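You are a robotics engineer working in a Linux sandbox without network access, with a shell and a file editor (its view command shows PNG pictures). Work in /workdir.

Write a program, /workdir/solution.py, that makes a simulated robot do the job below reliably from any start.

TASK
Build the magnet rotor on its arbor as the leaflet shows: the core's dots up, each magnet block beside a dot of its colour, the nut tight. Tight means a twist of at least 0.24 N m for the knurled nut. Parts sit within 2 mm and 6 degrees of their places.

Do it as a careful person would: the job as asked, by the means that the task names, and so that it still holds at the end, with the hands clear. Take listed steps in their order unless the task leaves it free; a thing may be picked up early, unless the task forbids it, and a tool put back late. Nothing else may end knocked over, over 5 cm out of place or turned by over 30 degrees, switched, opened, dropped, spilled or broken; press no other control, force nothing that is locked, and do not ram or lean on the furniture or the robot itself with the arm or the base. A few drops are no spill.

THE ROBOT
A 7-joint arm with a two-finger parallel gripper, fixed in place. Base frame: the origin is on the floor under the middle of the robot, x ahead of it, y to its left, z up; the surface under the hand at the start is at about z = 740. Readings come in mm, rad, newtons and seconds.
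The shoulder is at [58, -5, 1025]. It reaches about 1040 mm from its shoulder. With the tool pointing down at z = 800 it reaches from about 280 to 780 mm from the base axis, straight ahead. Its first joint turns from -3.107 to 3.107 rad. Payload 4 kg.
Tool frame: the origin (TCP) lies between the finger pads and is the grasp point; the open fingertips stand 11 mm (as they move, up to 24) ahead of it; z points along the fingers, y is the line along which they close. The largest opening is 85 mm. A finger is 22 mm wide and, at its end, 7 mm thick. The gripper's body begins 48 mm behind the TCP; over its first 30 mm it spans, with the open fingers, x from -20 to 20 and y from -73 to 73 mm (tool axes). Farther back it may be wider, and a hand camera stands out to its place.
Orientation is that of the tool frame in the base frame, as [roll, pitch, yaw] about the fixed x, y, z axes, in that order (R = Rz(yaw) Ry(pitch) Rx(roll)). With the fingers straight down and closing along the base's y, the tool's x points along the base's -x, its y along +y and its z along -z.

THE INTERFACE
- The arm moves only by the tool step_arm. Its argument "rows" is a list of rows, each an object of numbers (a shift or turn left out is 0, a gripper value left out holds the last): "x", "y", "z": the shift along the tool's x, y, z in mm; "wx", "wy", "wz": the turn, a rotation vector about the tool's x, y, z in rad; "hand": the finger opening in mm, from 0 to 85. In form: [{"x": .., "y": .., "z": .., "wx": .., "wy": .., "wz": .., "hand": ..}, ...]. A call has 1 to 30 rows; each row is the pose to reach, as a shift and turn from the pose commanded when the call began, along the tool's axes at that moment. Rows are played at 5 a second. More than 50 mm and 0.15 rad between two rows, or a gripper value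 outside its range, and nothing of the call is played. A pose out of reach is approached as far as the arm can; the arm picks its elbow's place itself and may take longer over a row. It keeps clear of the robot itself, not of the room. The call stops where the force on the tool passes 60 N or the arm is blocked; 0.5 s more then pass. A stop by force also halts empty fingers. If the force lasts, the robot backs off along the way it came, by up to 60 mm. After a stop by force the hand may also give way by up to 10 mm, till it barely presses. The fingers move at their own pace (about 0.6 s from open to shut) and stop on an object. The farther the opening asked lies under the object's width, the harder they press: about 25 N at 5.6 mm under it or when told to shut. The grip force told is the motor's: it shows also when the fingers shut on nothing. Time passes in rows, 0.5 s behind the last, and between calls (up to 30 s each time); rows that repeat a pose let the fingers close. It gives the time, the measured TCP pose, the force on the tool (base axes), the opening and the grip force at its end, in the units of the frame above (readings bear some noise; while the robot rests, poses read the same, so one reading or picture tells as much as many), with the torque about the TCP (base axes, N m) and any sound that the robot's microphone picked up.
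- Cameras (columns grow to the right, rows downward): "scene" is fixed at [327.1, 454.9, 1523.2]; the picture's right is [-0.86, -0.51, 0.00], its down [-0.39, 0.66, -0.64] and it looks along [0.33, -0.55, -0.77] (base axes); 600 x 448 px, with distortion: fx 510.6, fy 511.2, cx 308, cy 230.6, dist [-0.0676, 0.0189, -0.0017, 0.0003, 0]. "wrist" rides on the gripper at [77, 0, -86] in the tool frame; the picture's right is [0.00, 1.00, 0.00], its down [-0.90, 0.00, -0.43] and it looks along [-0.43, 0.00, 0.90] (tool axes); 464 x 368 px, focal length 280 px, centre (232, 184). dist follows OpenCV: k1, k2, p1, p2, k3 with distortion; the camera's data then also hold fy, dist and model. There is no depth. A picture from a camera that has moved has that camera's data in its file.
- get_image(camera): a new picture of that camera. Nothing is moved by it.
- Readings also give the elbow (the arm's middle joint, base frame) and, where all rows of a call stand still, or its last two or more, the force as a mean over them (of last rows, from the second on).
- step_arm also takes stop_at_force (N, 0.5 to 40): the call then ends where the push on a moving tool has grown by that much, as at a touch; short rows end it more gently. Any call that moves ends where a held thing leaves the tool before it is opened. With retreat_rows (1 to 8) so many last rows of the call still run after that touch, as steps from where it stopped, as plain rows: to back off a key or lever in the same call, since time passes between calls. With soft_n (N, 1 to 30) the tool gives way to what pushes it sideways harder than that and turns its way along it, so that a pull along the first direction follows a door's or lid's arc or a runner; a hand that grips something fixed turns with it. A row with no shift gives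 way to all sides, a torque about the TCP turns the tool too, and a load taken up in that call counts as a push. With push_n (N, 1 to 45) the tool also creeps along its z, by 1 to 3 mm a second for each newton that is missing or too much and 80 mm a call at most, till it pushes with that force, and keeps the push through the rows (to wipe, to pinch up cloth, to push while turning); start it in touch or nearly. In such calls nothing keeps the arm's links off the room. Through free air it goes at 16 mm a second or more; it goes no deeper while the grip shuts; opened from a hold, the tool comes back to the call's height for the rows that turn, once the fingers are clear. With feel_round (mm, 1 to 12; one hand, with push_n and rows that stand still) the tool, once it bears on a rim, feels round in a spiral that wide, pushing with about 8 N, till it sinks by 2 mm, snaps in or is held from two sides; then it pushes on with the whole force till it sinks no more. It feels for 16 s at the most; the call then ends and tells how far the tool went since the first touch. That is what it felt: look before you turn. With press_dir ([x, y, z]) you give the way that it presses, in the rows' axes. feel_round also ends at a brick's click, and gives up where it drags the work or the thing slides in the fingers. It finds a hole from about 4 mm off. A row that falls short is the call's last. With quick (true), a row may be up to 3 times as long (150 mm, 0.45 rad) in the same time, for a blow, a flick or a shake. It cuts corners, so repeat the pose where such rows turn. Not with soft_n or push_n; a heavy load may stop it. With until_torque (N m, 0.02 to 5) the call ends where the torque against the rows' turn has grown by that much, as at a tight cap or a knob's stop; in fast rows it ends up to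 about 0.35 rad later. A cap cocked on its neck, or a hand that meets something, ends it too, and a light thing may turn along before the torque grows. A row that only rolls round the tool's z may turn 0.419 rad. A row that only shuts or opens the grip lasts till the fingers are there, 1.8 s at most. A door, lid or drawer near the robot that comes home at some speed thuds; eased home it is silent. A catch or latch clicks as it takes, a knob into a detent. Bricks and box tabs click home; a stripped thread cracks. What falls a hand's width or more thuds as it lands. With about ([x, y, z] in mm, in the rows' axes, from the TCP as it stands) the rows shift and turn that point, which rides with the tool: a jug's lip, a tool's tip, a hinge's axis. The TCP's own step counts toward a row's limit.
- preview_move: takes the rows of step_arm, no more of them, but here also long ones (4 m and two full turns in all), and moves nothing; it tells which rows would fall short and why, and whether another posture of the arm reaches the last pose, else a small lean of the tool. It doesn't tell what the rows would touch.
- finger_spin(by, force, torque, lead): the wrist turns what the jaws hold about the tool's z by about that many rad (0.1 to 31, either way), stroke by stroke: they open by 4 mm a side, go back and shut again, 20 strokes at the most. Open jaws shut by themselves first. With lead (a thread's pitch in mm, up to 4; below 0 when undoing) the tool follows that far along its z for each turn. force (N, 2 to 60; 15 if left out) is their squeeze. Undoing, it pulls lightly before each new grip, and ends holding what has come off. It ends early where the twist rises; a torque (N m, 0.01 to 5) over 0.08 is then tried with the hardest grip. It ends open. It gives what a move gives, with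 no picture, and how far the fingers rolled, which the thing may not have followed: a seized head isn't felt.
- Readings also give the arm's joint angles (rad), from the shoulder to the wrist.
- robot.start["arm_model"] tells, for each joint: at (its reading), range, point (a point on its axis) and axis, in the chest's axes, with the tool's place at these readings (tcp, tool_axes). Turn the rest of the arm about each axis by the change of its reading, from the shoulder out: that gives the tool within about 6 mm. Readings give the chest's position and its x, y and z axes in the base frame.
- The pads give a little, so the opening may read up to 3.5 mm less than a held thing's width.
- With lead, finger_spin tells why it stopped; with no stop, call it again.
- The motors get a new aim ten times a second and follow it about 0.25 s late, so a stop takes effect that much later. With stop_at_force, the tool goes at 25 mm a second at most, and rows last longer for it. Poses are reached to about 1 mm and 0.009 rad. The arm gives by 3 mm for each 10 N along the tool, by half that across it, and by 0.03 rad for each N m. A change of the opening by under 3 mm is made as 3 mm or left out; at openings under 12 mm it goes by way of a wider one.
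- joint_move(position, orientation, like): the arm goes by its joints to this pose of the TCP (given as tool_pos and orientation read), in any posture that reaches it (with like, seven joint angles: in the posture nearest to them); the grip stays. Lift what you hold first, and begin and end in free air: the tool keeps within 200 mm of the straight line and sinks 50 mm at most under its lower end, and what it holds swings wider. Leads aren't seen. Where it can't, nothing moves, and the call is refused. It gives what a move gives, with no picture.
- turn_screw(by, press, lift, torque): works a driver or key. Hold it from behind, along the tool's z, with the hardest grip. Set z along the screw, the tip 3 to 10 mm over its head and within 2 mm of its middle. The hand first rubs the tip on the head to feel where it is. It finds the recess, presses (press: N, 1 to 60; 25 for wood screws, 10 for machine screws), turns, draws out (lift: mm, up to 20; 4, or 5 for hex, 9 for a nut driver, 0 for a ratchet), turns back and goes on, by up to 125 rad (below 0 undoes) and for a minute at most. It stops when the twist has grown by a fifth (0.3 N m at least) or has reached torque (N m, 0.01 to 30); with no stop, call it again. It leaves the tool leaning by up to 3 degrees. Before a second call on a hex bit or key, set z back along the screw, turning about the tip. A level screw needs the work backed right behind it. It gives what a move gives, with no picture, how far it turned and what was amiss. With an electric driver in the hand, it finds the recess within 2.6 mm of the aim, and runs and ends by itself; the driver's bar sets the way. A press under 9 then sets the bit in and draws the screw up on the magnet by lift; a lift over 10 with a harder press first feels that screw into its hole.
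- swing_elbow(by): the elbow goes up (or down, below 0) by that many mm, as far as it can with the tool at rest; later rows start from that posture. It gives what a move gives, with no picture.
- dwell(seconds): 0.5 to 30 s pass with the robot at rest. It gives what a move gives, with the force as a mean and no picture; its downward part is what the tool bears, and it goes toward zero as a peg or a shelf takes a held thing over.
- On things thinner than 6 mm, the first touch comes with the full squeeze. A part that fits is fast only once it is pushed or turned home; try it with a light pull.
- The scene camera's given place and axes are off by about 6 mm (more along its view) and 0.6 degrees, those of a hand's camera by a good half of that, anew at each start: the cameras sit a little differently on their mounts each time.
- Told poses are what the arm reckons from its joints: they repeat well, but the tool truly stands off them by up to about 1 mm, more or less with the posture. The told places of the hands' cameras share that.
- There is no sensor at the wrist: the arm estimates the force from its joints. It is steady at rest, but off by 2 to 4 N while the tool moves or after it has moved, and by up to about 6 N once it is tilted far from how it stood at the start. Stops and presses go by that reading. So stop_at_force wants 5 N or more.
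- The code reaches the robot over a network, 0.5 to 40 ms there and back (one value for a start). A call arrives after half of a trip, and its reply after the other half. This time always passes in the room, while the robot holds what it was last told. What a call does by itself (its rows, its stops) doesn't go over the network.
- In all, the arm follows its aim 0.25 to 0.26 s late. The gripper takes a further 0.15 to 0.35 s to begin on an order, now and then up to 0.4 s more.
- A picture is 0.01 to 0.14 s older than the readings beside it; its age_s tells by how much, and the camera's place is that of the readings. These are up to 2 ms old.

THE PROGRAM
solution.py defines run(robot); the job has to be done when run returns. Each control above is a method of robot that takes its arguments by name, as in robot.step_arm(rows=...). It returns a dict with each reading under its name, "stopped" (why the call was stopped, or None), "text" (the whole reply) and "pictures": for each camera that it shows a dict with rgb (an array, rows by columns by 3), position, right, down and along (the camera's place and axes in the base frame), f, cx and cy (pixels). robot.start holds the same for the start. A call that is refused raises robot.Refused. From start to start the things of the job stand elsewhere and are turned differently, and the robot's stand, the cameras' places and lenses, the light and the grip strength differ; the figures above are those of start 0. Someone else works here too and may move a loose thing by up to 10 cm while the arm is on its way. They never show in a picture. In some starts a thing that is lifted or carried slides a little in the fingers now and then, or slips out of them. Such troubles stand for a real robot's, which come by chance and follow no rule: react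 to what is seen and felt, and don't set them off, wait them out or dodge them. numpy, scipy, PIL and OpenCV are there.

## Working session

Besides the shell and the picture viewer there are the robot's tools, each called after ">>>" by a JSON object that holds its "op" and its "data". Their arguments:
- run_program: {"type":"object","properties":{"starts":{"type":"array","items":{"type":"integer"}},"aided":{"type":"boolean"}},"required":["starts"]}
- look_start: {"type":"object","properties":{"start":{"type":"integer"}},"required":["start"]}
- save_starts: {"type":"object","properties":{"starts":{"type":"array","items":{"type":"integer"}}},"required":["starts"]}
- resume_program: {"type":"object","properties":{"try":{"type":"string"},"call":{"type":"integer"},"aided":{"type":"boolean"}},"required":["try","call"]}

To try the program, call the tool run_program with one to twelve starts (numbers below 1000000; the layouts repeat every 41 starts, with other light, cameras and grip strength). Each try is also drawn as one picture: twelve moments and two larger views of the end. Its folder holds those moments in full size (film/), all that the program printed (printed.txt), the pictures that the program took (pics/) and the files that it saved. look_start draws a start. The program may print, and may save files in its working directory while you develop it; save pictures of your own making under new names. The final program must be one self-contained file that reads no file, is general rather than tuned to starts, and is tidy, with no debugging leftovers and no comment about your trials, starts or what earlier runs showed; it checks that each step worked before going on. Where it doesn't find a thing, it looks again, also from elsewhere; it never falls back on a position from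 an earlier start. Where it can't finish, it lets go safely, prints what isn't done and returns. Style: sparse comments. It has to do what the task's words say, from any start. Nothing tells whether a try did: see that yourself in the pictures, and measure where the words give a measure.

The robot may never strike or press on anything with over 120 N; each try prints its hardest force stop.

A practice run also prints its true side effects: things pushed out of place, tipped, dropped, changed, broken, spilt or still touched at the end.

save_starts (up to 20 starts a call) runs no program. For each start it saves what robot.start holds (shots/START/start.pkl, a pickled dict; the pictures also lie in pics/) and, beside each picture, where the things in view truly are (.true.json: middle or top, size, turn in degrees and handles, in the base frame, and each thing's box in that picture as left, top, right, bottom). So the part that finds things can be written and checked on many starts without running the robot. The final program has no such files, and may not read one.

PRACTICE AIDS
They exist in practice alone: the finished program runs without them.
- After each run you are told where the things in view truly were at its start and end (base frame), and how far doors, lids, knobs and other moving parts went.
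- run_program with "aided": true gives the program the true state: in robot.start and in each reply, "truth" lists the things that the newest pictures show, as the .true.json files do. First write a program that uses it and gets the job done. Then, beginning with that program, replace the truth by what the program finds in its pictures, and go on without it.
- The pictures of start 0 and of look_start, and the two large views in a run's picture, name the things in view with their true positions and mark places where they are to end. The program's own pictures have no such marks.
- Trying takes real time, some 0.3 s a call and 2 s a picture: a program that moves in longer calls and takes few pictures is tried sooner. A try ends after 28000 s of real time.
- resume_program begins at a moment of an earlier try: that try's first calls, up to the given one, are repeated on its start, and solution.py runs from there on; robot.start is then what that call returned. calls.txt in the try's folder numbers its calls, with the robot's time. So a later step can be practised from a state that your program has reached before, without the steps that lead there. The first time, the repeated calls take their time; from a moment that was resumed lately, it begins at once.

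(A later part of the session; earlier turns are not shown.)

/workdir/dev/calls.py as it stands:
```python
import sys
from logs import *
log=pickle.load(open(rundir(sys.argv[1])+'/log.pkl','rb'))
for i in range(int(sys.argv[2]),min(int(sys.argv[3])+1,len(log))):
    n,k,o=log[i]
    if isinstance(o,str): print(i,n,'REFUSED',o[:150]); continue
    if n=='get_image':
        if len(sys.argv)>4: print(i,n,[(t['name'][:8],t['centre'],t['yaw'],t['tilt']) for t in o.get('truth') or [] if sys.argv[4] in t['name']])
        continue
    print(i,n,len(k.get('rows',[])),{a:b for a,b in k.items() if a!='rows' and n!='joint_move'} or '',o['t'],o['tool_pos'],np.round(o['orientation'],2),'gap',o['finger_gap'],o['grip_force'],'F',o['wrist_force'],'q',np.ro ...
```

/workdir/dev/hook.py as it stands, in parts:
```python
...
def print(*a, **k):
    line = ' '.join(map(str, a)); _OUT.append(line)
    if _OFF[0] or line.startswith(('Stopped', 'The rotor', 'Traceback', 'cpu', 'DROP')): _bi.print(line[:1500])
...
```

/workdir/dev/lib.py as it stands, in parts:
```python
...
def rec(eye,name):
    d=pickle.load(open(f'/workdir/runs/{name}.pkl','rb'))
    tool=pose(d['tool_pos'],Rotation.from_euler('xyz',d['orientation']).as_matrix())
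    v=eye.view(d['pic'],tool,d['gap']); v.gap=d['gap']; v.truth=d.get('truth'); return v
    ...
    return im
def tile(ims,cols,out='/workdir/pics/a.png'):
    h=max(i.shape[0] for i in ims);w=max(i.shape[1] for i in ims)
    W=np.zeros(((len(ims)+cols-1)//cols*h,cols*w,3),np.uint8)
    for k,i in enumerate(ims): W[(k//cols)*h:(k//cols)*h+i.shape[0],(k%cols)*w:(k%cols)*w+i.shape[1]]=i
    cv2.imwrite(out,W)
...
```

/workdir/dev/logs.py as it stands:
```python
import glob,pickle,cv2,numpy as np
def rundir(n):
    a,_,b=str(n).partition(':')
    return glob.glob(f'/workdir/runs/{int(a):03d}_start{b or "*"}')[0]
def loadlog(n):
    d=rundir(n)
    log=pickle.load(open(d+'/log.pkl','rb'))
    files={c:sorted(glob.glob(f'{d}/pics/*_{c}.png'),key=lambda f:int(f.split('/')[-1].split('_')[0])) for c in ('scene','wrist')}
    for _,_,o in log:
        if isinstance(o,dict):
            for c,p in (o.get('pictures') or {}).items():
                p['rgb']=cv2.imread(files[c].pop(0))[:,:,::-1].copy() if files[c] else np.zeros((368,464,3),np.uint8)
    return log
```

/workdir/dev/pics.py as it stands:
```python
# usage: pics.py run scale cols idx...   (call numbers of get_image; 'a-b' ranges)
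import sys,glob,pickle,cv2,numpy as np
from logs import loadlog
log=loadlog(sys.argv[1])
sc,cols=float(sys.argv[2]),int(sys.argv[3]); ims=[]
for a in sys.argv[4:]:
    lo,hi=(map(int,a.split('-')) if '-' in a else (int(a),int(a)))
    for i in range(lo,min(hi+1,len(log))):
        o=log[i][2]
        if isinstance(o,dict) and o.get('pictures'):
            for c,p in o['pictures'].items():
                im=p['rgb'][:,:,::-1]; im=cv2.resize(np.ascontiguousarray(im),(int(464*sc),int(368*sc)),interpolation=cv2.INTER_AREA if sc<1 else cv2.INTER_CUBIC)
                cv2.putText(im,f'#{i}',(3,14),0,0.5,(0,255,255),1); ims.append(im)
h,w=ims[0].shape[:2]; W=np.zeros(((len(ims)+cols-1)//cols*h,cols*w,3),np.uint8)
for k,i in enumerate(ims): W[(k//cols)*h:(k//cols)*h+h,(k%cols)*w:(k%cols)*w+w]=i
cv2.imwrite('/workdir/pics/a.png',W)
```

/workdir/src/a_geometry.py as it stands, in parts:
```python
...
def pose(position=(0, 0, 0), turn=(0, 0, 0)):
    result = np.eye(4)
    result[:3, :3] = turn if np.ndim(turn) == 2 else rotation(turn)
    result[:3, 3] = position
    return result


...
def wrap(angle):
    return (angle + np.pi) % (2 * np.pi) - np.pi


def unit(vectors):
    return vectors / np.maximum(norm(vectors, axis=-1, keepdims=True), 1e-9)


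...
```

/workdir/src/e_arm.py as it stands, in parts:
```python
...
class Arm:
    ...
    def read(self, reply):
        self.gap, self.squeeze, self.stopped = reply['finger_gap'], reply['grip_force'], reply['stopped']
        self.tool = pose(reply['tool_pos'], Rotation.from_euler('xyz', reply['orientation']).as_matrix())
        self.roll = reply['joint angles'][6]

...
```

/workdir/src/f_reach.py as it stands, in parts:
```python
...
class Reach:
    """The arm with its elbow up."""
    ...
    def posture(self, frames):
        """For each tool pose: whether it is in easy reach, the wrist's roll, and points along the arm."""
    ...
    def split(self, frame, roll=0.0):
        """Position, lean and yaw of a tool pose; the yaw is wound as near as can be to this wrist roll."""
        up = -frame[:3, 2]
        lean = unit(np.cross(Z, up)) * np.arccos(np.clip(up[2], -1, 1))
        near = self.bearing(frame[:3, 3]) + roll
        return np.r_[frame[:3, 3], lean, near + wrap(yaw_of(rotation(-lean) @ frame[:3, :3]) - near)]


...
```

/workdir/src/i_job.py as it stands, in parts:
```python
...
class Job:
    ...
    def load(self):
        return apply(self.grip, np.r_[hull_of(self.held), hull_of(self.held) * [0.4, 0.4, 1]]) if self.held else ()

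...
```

```bash
cd /workdir/dev; sed -n '/#93 /,/#106 /p' ../runs/017_start21/trace.txt | cut -c1-260; python3 calls.py 17:21 94 106 | cut -c1-230; echo; sed -n '/#169 /,/#222 /p' ../runs/017_start15/trace.txt | cut -c1-200; sed -n '/#285 /,/#320 /p' ../runs/017_start15/trace.txt | cut -c1-200
```

```text
   #93 154s locate  -> <[656.7 349.9 755.1] y26.2 t0.3>
   #93 154s choose core -> stage2 core<[656.7 349.9 755.1] y26.2 t0.3> grasp<[655.  350.5 776.2] y164.5 t34.4> w58.0 
   #95 161s confirm  -> <[657.3 349.8 754.8] y26.2 t0.1>
   #95 161s remeasure  -> <[657.3 349.8 754.8] y26.2 t0.1>
   #97 164s feel  -> -0.41
   #98 164s confirm  -> <[657.5 349.9 754.4] y26.2 t0.5>
   #100 167s take  -> True
== #100 167s lay_down 
   #100 167s plan_rest  -> <[559.8 290.2 768.7] y-157.5 t90.0>
   #102 step_arm STOP stopped in row 10: the arm was blocked (forearm on something outside); the commanded pose is now the measured one [559.1, 318.1, 804.7] 57.6
!! #102 177s lay_down  TROUBLE the arm did not get there (stopped in row 10: the arm was blocked (forearm on something outside); the commanded pose is now the measured one)
== #103 178s lay_down 
   #103 178s plan_rest  -> <[499.8 470.2 768.7] y22.5 t90.0>
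DROP core #105 <[522.7 433.3 793.7] y-62.3 t57.5>
== #106 188s lose core [517.6 441.9 794.2]
94 step_arm 11  160.9 [654.6, 351.3, 812.1] [-3.14  0.6   2.88] gap 74.4 0.0 F [-2.1, -1.9, -0.4] q [0.8 1.  0.2 1.3 0.6 0.7 1.6] 
96 step_arm 2  161.8 [655.4, 350.3, 807.7] [-3.13  0.6   2.87] gap 74.4 0.1 F [-1.1, -0.5, 2.3] q [0.8 1.  0.2 1.3 0.6 0.6 1.6] 
97 step_arm 8 {'stop_at_force': 9} 164.0 [655.8, 350.6, 775.4] [-3.14  0.6   2.87] gap 74.4 0.1 F [-2.6, 0.4, 2.3] q [0.9 1.  0.2 1.3 0.6 0.6 1.6] 
99 step_arm 1  165.6 [656.2, 350.2, 776.3] [-3.14  0.6   2.87] gap 57.6 34.5 F [-2.4, -1.0, 0.5] q [0.8 1.  0.2 1.3 0.6 0.6 1.6] 
100 step_arm 5  167.1 [655.8, 350.7, 792.0] [-3.14  0.6   2.87] gap 57.6 35.2 F [-0.3, -1.5, -4.4] q [0.8 1.  0.2 1.3 0.6 0.6 1.6] 
101 step_arm 30  174.5 [578.5, 320.6, 812.3] [ 2.44 -0.47  0.05] gap 57.6 35.0 F [2.3, -0.6, -4.3] q [ 1.2  1.3  0.9  1.  -0.1  1.3 -0.9] 
102 step_arm 11  177.0 [559.1, 318.1, 804.7] [ 2.98 -0.91 -0.95] gap 57.6 34.4 F [2.1, -2.5, -5.6] q [ 1.3  1.4  1.1  0.9 -0.2  1.5 -1.7] stopped in row 10: the arm was blocked (forearm on
103 step_arm 3  178.1 [558.5, 318.0, 823.7] [ 2.98 -0.91 -0.94] gap 57.6 34.8 F [-0.7, -1.0, -3.7] q [ 1.3  1.4  1.1  0.9 -0.2  1.5 -1.7] 
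104 step_arm 29  185.3 [521.5, 415.6, 806.7] [-2.8  -0.35  1.13] gap 57.6 34.0 F [-1.9, -0.9, -2.4] q [ 0.5  0.9 -0.1  1.3 -0.5  0.9  1. ] 
105 step_arm 3  186.4 [518.5, 422.8, 805.5] [-2.78 -0.47  1.26] gap 83.2 0.0 F [1.0, -0.8, -1.3] q [ 0.4  1.  -0.2  1.3 -0.5  0.9  1.2] 
106 step_arm 1  188.1 [518.5, 422.8, 805.0] [-2.78 -0.46  1.26] gap 0.0 28.0 F [0.1, -1.1, -1.0] q [ 0.4  1.  -0.2  1.3 -0.5  0.9  1.2] 

   #169 283s locate  -> <[796.1 -81.5 754. ] y27.2 t0.2>
   #169 283s choose core -> stage2 core<[796.1 -81.5 754. ] y27.2 t0.2> grasp<[793.8 -83.8 761.2] y-135.8 t40.1> w58.0 
   #172 297s confirm  -> <[796.6 -81.6 754.1] y27.2 t0.1>
   #172 297s remeasure  -> <[796.6 -81.6 754.1] y27.2 t0.1>
   #174 300s feel  -> 0.20
   #175 300s confirm  -> <[796.9 -81.4 754.4] y27.2 t0.1>
   #177 304s take  -> True
== #177 304s lay_down 
   #177 304s plan_rest  -> <[750.1 -79.8 767.7] y157.5 t90.0>
   #180 315s feel  -> 24.11
   #182 318s choose core -> stage1 core<[750.1 -79.8 767.7] y157.5 t90.0> grasp<[750.2 -69.7 774.2] y44.7 t48.5> w58.0 
   #184 322s confirm  -> None
   #184 322s remeasure  -> None
== #184 322s lose core [750.1 -79.8 767.7] True
   #184 322s take  -> False
   hint core [750. -80. 739.] rough
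   #186 note + nut[803 -178 745] - nut[803 -178 745] hints nu nu nu co pockets 8
   hint core [775. -85. 739.] fine
== #186 325s inspect core [774.9 -84.9 738.9]
   #194 336s locate  -> <[758.5 -83.6 767.7] y-22.9 t89.9>
   #194 336s choose core -> stage1 core<[758.5 -83.6 767.7] y-22.9 t89.9> grasp<[758.6 -73.5 774.2] y44.7 t48.5> w58.0 
   #196 348s confirm  -> <[758.2 -83.8 766.7] y-23.0 t90.0>
   #196 348s remeasure  -> <[758.2 -83.8 766.7] y-23.0 t90.0>
   #198 351s feel  -> 2.24
== #198 351s lose core [758.2 -83.8 766.7] False
   #199 352s take  -> False
   hint core [758. -84. 739.] fine
== #199 352s inspect core [758.2 -83.8 738.9]
   #207 364s locate  -> <[759.8 -84.  768.1] y-23.2 t90.0>
   #207 364s choose core -> stage1 core<[759.8 -84.  768.1] y-23.2 t90.0> grasp<[760.  -73.9 774.7] y44.0 t48.5> w58.0 
   #209 375s confirm  -> <[759.3 -84.3 767.4] y-23.6 t90.0>
   #209 375s remeasure  -> <[759.3 -84.3 767.4] y-23.6 t90.0>
   #211 378s feel  -> 1.58
== #211 378s lose core [759.3 -84.3 767.4] False
   #212 380s take  -> False
   hint core [759. -84. 739.] fine
== #212 380s inspect core [759.3 -84.3 738.9]
   #220 392s locate  -> <[760.8 -84.4 768.1] y-24.0 t90.0>
   #220 392s choose core -> stage1 core<[760.8 -84.4 768.1] y-24.0 t90.0> grasp<[761.1 -74.3 774.7] y43.2 t48.5> w58.0 
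   #222 403s confirm  -> <[760.5 -84.6 767.2] y-24.4 t90.0>
   #285 531s locate  -> <[766.4 -87.  767.7] y-30.2 t89.9>
   #285 531s choose core -> stage1 core<[766.4 -87.  767.7] y-30.2 t89.9> grasp<[767.5 -75.  776.6] y40.5 t44.4> w58.0 
   #287 542s confirm  -> <[765.4 -87.4 766.9] y-30.7 t90.0>
   #287 542s remeasure  -> <[765.4 -87.4 766.9] y-30.7 t90.0>
   #289 546s feel  -> 0.22
   #290 546s confirm  -> <[765.7 -87.8 767.3] y-31.5 t89.8>
   #292 549s take  -> True
== #292 549s lay_down 
   #292 549s plan_rest  -> <[750.1 -79.8 753.9] y82.4 t0.0>
   #294 557s feel  -> 24.54
   #296 560s choose core -> stage0 core<[750.1 -79.8 753.9] y82.4 t0.0> grasp<[750.1 -79.8 770. ] y-47.6 t0.0> w58.0 
   #298 565s remeasure  -> <[749.8 -78.9 753.6] y172.9 t0.1>
   #298 565s take  -> False
   #298 565s choose core -> stage0 core<[749.8 -78.9 753.6] y172.9 t0.1> grasp<[749.8 -78.9 769.7] y-7.1 t0.0> w58.0 
   #300 568s remeasure  -> <[749.7 -79.3 753.5] y172.9 t0.1>
   #302 571s feel  -> -0.31
   #303 571s confirm  -> <[749.5 -79.5 753.9] y172.9 t0.1>
   #305 574s take  -> True
   #307 577s measure_held  -> <[ 0.1 -0.  15.7] y180.0 t0.2>
   #307 577s measure_grip  -> <[ 0.1 -0.  15.7] y180.0 t0.2>
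   #309 583s feel  -> 3.92
   #313 588s measure_on_shaft  -> <[689.9 100.3 801.8] y-180.0 t0.2>
   #313 588s is_in core 63.00 -> True
== #313 588s build red 63.00
   #313 588s choose red -> stage0 red<[655.4 233.2 757.8] y0.1 t0.0> grasp<[655.4 233.2 787.5] y0.1 t0.0> w14.0 
   #315 590s remeasure  -> <[654.7 232.5 757.8] y0.1 t0.0>
   #317 592s feel  -> -0.00
   #318 592s remeasure  -> <[654.9 232.5 757.8] y0.1 t0.0>
   #320 595s take  -> True
```

View /workdir/runs/017_start21/film.png

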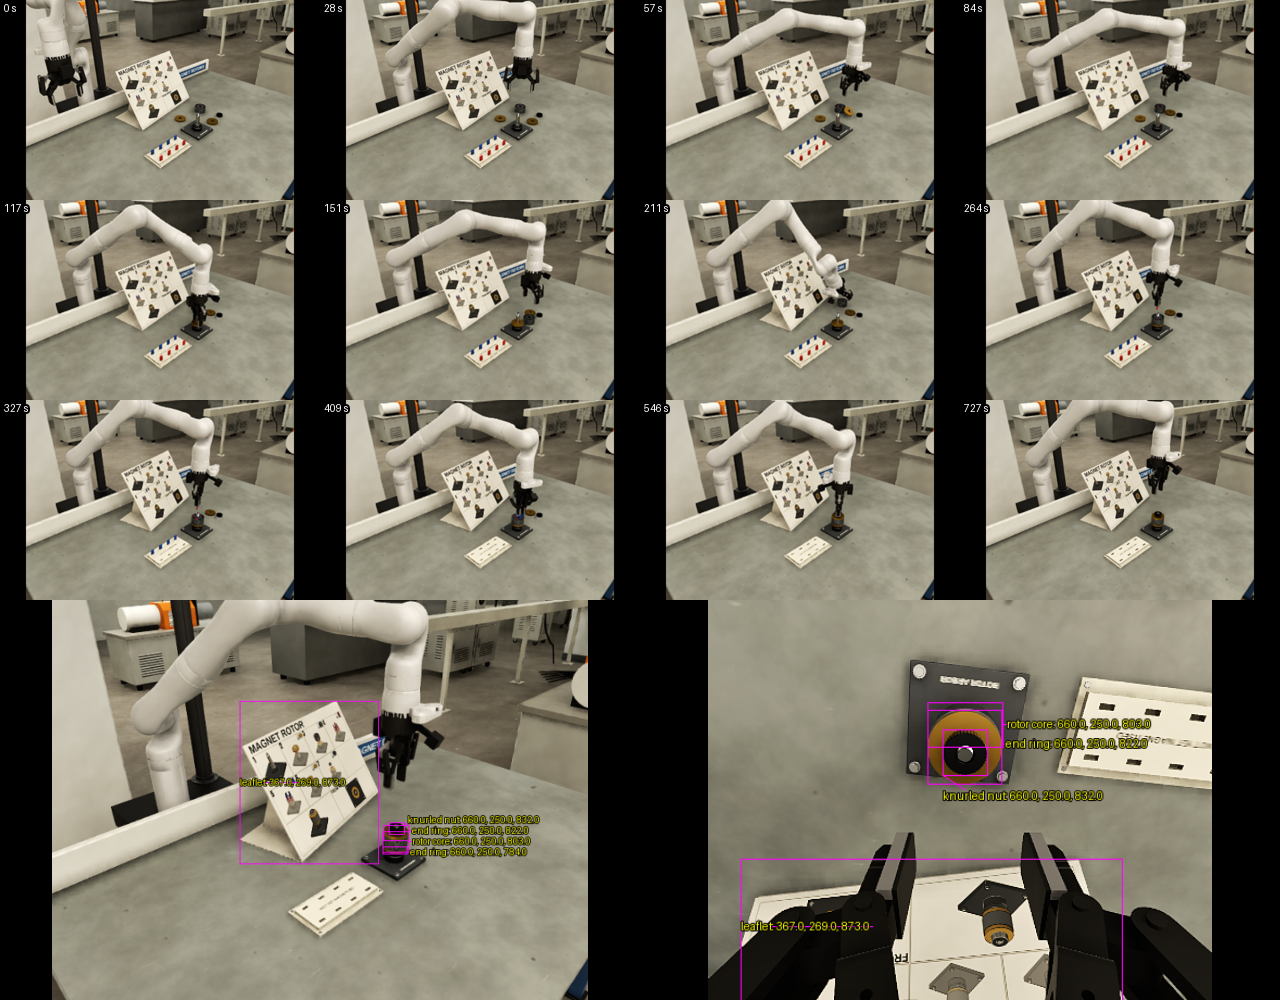

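```bash
cd /workdir/dev; cat logs.py; cat > /tmp/t3.py <<'EOF'
import sys; sys.path.insert(0,'/workdir/dev')
from lib import *
rows=[]
for d in sorted(glob.glob('/workdir/runs/01[57]_*')):
    log=pickle.load(open(d+'/log.pkl','rb')); R=Reach(log[0][2])
    for i,(n,k,o) in enumerate(log):
        if isinstance(o,str) or n!='step_arm' or i<3: continue
        tool=pose(o['tool_pos'],Rotation.from_euler('xyz',o['orientation']).as_matrix())
        fine,roll,links=R.posture(tool[None]); e=links[0,3]; w=links[0,-1]
        ah=unit(w-R.shoulder); side=unit(np.cross(Z,ah)); up=np.cross(ah,side)
        v=np.array(o['elbow'])-R.shoulder; sw=np.arctan2(v@side,v@up)
        rows.append((int(d.split('/')[-1][:3]),int(d.split('start')[1]),i,sw,tool[:3,2]@side,o['elbow'][2]-e[2],roll[0],wrap(o['joint angles'][6]-roll[0]),norm(w-R.shoulder),o['joint angles'][4]))
r=np.array(rows); np.save('/tmp/el.npy',r)
import matplotlib; matplotlib.use('Agg'); import matplotlib.pyplot as P
f,a=P.subplots(1,3,figsize=(15,5)); a[0].scatter(r[:,4],r[:,3],s=4,c=r[:,8]); a[0].set_xlabel('side lean'); a[0].set_ylabel('swivel')
a[1].scatter(r[:,6],r[:,3],s=4,c=r[:,8]); a[1].set_xlabel('roll'); a[2].scatter(r[:,3],r[:,5],s=4); a[2].set_xlabel('swivel'); a[2].set_ylabel('elbow dz')
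P.tight_layout(); P.savefig('/workdir/pics/a.png',dpi=80)
print(r[np.argsort(-np.abs(r[:,3]))[:25]])
EOF
python3 /tmp/t3.py
```

```text
import glob,pickle,cv2,numpy as np
def rundir(n):
    a,_,b=str(n).partition(':')
    return glob.glob(f'/workdir/runs/{int(a):03d}_start{b or "*"}')[0]
def loadlog(n):
    d=rundir(n)
    log=pickle.load(open(d+'/log.pkl','rb'))
    files={c:sorted(glob.glob(f'{d}/pics/*_{c}.png'),key=lambda f:int(f.split('/')[-1].split('_')[0])) for c in ('scene','wrist')}
    for _,_,o in log:
        if isinstance(o,dict):
            for c,p in (o.get('pictures') or {}).items():
                p['rgb']=cv2.imread(files[c].pop(0))[:,:,::-1].copy() if files[c] else np.zeros((368,464,3),np.uint8)
    return logTraceback (most recent call last):
  File "/tmp/t3.py", line 14, in <module>
    import matplotlib; matplotlib.use('Agg'); import matplotlib.pyplot as P
    ^^^^^^^^^^^^^^^^^
ModuleNotFoundError: No module named 'matplotlib'
```

View /workdir/pics/a.png

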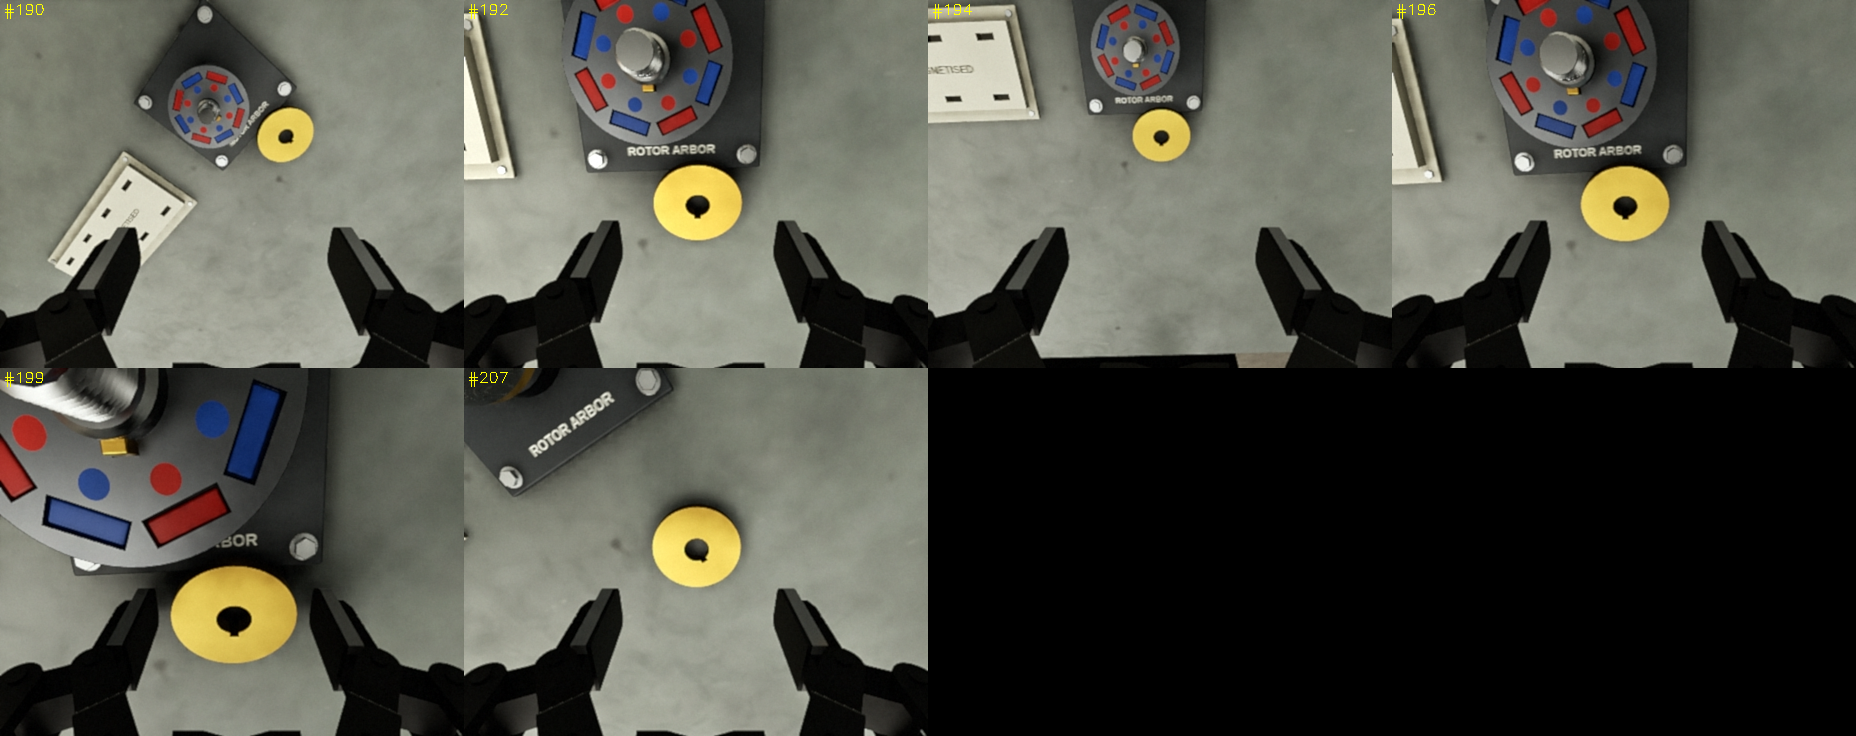

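```bash
cat > /tmp/t4.py <<'EOF'
import numpy as np
np.set_printoptions(suppress=True,precision=2,linewidth=170)
r=np.load('/tmp/el.npy'); sw,lean,roll=r[:,3],r[:,4],r[:,6]
print('run start call swivel lean dz roll rollerr span q5'); print(r[np.argsort(-np.abs(sw))[:14]])
for A,n in ((np.c_[lean],'lean'),(np.c_[lean,roll],'lean roll'),(np.c_[lean,roll,np.ones(len(r))],'all')):
    c=np.linalg.lstsq(A,sw,rcond=None)[0]; e=sw-A@c; print(n,c,e.std(),np.percentile(np.abs(e),[50,90,99,100]))
for lo in np.arange(-.9,.9,.2):
    m=(lean>=lo)&(lean<lo+.2)
    if m.any(): print(f'{lo:.1f}',m.sum(),np.percentile(sw[m],[0,10,50,90,100]),np.percentile(r[m,5],[0,10,50]))
EOF
python3 /tmp/t4.py
```

```text
run start call swivel lean dz roll rollerr span q5
[[ 17.    15.   295.    -1.12   0.82 -79.57   2.13  -0.45 677.07   0.15]
 [ 17.    15.   294.    -1.12   0.82 -80.14   2.13  -0.45 676.46   0.15]
 [ 17.    15.   293.    -1.12   0.82 -80.49   2.12  -0.45 675.23   0.15]
 [ 17.    15.   296.    -1.11   0.82 -81.33   2.09  -0.45 672.87   0.13]
 [ 17.    21.   102.     1.06  -0.69 -75.19  -2.17   0.48 672.9   -0.23]
 [ 17.    21.   103.     1.06  -0.69 -74.44  -2.15   0.47 673.54  -0.22]
 [ 17.    19.   150.    -1.04   0.61 -54.43   2.31  -0.33 700.34   0.25]
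 [ 17.    19.   151.    -1.04   0.61 -53.7    2.32  -0.32 701.17   0.25]
 [ 17.    19.   152.    -1.04   0.61 -54.21   2.32  -0.32 700.8    0.25]
 [ 17.    19.   153.    -1.04   0.61 -54.76   2.28  -0.33 699.6    0.22]
 [ 17.    21.   128.     0.93  -0.65 -62.57  -2.35   0.45 662.95  -0.16]
 [ 17.    21.   129.     0.92  -0.65 -62.85  -2.36   0.46 661.87  -0.16]
 [ 17.    21.   130.     0.92  -0.65 -63.44  -2.33   0.46 660.32  -0.15]
 [ 17.    21.   127.     0.92  -0.65 -62.31  -2.35   0.46 661.78  -0.17]]
lean [-0.47] 0.19119224011205166 [0.11 0.31 0.56 0.77]
lean roll [-0.42 -0.14] 0.13785196293108068 [0.07 0.22 0.43 1.18]
all [-0.4  -0.15 -0.05] 0.13769551317833978 [0.06 0.21 0.37 1.24]
-0.9 33 [-0.01  0.    0.14  0.48  0.52] [-25.29 -20.44  -1.46]
-0.7 42 [-0.24 -0.22  0.3   0.92  1.06] [-75.19 -62.55  -9.26]
-0.5 16 [-0.16 -0.15 -0.09  0.12  0.14] [-2.49 -1.86 -1.14]
-0.3 20 [-0.16 -0.16  0.04  0.29  0.29] [-9.93 -9.28 -0.92]
-0.1 3599 [-0.63 -0.26 -0.03  0.2   0.77] [-54.52  -7.86  -1.12]
0.1 48 [-0.52 -0.44 -0.26  0.08  0.2 ] [-23.88 -18.03  -3.58]
0.3 3 [-0.1  -0.09 -0.05  0.01  0.02] [-0.46 -0.46 -0.42]
0.5 99 [-1.04 -0.5  -0.16  0.01  0.15] [-54.76 -18.79  -2.33]
0.7 51 [-1.12 -0.84 -0.7  -0.17 -0.15] [-81.33 -67.13 -26.04]
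```

```bash
cd /workdir/dev; sed -n '/DROP ring #51/,/build core/p' ../runs/017_start16/trace.txt | cut -c1-200; echo; sed -n '/build nut/,$p' ../runs/017_start23/trace.txt | cut -c1-200;  sed -n '/#318/,$p' ../runs/017_start21/trace.txt | cut -c1-200; python3 pics.py 17:16 0.8 5 56-98
```

```text
DROP ring #51 <[647.6 -22.8 860.5] y-166.2 t0.1>
== #52 88s lose ring [640.3   0.  856.2]
   #56 91s measure_on_shaft  -> None
   #58 93s measure_on_shaft  -> None
   #58 93s is_in ring 44.00 -> False
   hint ring [640.   0. 740.] rough
   #60 note + core[591 -137 755] - core[592 -137 755] hints bl co co nu nu pockets 8
   hint ring [640.   0. 740.] fine
== #60 95s inspect ring [640.3   0.  740.4]
   #68 106s locate  -> None
   #68 note +  -  hints bl co co nu nu pockets 8
   #68 note +  -  hints bl co co nu nu pockets 8
   #68 note +  -  hints bl co co nu nu pockets 8
   #68 note +  -  hints bl co co nu nu ri pockets 8
   hint ring [ 726. -139.  740.] fine
== #68 106s inspect ring [ 725.9 -139.3  740.4]
   route <[ 725.9 -139.3  875.4] y48.3 t0.0> <[ 725.9 -139.3  875.4] y-126.4 t0.0> top 917.0 len 192.0
   #76 123s locate  -> None
   #76 note + nut[617 -272 746] - nut[617 -271 746] hints bl co co nu nu pockets 8
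   #76 note + nut[617 -272 746] - nut[617 -272 746] hints bl co co nu nu pockets 8
   #76 note + nut[617 -272 746] - nut[617 -272 746] hints bl co co nu nu pockets 8
   #76 note +  -  hints bl co co nu nu ri pockets 8
   hint ring [ 710. -103.  740.] fine
== #76 123s inspect ring [ 709.7 -102.6  740.4]
   route <[ 726.  -139.2  875.4] y-126.4 t0.0> <[ 709.7 -102.6  875.4] y-51.9 t0.0> top 923.0 len 101.0
   #84 139s locate  -> <[ 716.7 -103.   763. ] y157.0 t46.4>
   #84 139s choose ring -> stage1 ring<[ 716.7 -103.   763. ] y157.0 t46.4> grasp<[703.2 -99.1 777.2] y11.4 t24.0> w55.0 
   #86 148s confirm  -> None
   #86 148s remeasure  -> None
== #86 148s lose ring [ 716.7 -103.   763. ] True
   #86 148s take  -> False
   hint ring [ 717. -103.  740.] rough
   #88 note + core[591 -137 756] - core[591 -137 755] hints bl co co nu nu ri pockets 8
   hint ring [ 710. -105.  740.] fine
== #88 150s inspect ring [ 709.6 -104.8  740.4]
   #96 157s locate  -> <[ 714.1 -102.4  766.1] y-177.0 t55.8>
   #96 157s choose ring -> stage1 ring<[ 714.1 -102.4  766.1] y-177.0 t55.8> grasp<[699.8 -98.1 781.4] y-16.4 t17.2> w55.0 
   #98 164s confirm  -> <[ 713.  -102.3  765.8] y-176.2 t55.8>
   #98 164s remeasure  -> <[ 713.  -102.3  765.8] y-176.2 t55.8>
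   #100 167s feel  -> -0.47
   #101 167s confirm  -> <[ 713.  -102.5  765.4] y-176.2 t55.8>
   #103 170s take  -> True
== #103 170s lay_down 
   #103 170s plan_rest  -> <[ 720.6 -240.1  744.4] y56.1 t0.0>
   route <[698.6 -98.3 797.1] y-15.6 t17.2> <[ 717.6 -243.1  781.9] y-135.0 t38.6> top 861.0 len 228.0
   #105 180s feel  -> 24.43
   #107 183s choose ring -> stage0 ring<[ 720.6 -240.1  744.4] y56.1 t0.0> grasp<[ 720.6 -240.1  762.3] y-123.9 t0.0> w55.0 
   #109 186s remeasure  -> <[ 720.2 -241.   745.7] y-105.3 t0.1>
   #109 186s take  -> False
   #109 186s choose ring -> stage0 ring<[ 720.2 -241.   745.7] y-105.3 t0.1> grasp<[ 720.2 -241.   763.6] y44.7 t0.0> w55.0 
   #111 191s remeasure  -> <[ 720.6 -240.6  745.6] y-105.5 t0.1>
   #113 194s feel  -> -0.29
   #114 194s confirm  -> <[ 720.6 -240.7  745.2] y-105.6 t0.1>
   #116 197s take  -> True
   route <[ 720.3 -240.6  779.4] y44.5 t0.0> <[640.4  -0.1 874.7] y-29.9 t0.1> top 903.0 len 359.0
   #118 201s measure_held  -> <[-0.2 -0.  19. ] y150.6 t0.4>
   #118 201s measure_grip  -> <[-0.2 -0.  19. ] y150.6 t0.4>
   #120 207s feel  -> 3.90
   #124 212s measure_on_shaft  -> <[640.9  -0.3 785.5] y179.9 t0.3>
   #124 212s is_in ring 44.00 -> True
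== #124 212s build core 63.00

== #274 412s build nut 92.00
   #274 412s choose nut -> stage1 nut<[ 775.  -252.9  745.1] y-0.0 t0.0> grasp<[ 776.6 -253.5  765.9] y-20.0 t9.2> w31.0 
   #276 415s remeasure  -> <[ 774.6 -253.1  745.1] y0.0 t0.0>
   #278 418s feel  -> -0.11
   #279 418s confirm  -> <[ 774.8 -253.4  745.3] y-0.0 t0.1>
   #281 421s take  -> True
== #281 421s lay_down 
   #281 421s plan_rest  -> <[ 720.1 -249.5  745.3] y-2.4 t0.0>
   #283 426s feel  -> 24.13
   #285 429s choose nut -> stage0 nut<[ 720.1 -249.5  745.3] y-2.4 t0.0> grasp<[ 720.1 -249.5  764.6] y-22.4 t0.0> w31.0 
   #287 430s remeasure  -> <[ 720.3 -249.2  745.5] y-2.4 t0.1>
   #289 433s feel  -> -0.47
   #290 433s confirm  -> <[ 720.4 -249.3  745.5] y-2.4 t0.1>
   #292 436s take  -> True
   #294 440s measure_held  -> <[-1.3 -0.1 20.9] y-19.9 t0.3>
   #294 440s measure_grip  -> <[-1.3 -0.1 20.9] y-19.9 t0.3>
   #296 443s feel  -> 7.14
   #297 466s spin 6 -> False
   #299 527s spin 25 -> False
   #301 590s spin 25 -> False
   #303 658s spin 25 -> False
   #305 733s spin 25 -> False
   #307 798s spin 25 -> False
   #309 finger_spin STOP the twist at the wrist rose to the torque asked for [640.2, 49.3, 854.1] 47.9
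   #309 857s spin 25 -> True
   #312 859s measure_on_shaft  -> <[640.1  50.5 831.5] y-179.9 t0.0>
   #312 859s is_in nut 92.00 -> True
The rotor is built and its nut is tight.
cpu 26 calls 314 pics 85
   #318 481s locate  -> <[666.4 252.9 840.5] y-0.3 t38.3>
   #318 481s choose nut -> stage1 nut<[666.4 252.9 840.5] y-0.3 t38.3> grasp<[674.8 256.1 859.6] y21.0 t0.0> w31.0 
   #320 491s confirm  -> <[666.2 253.5 840.5] y0.3 t38.2>
   #320 491s remeasure  -> <[666.2 253.5 840.5] y0.3 t38.2>
   #322 494s feel  -> -0.25
   #323 494s confirm  -> <[666.  253.1 840.6] y0.3 t38.2>
   #326 498s take  -> True
== #326 498s lay_down 
   #326 498s plan_rest  -> <[639.8 390.2 745.8] y-39.6 t0.0>
   #328 505s feel  -> 24.01
   #330 508s choose nut -> stage0 nut<[639.8 390.2 745.8] y-39.6 t0.0> grasp<[639.8 390.2 765.1] y40.4 t0.0> w31.0 
   #332 512s remeasure  -> <[640.8 390.  745.8] y-39.6 t0.0>
   #334 515s feel  -> 0.10
   #335 515s confirm  -> <[640.8 390.3 745.9] y-39.6 t0.1>
   #337 518s take  -> True
   #339 520s measure_held  -> <[ 0.6 -0.1 18.5] y80.1 t1.3>
   #339 520s measure_grip  -> <[ 0.6 -0.1 18.5] y80.1 t1.3>
   #341 524s feel  -> 8.89
   #342 546s spin 6 -> False
   #344 608s spin 25 -> False
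   #346 670s spin 25 -> False
   #348 finger_spin STOP the twist at the wrist rose to the torque asked for [659.9, 250.6, 852.3] 46.4
   #348 723s spin 25 -> True
   #351 725s measure_on_shaft  -> <[659.8 250.3 832.2] y0.1 t0.0>
   #351 725s is_in nut 92.00 -> True
The rotor is built and its nut is tight.
cpu 43 calls 353 pics 100
```

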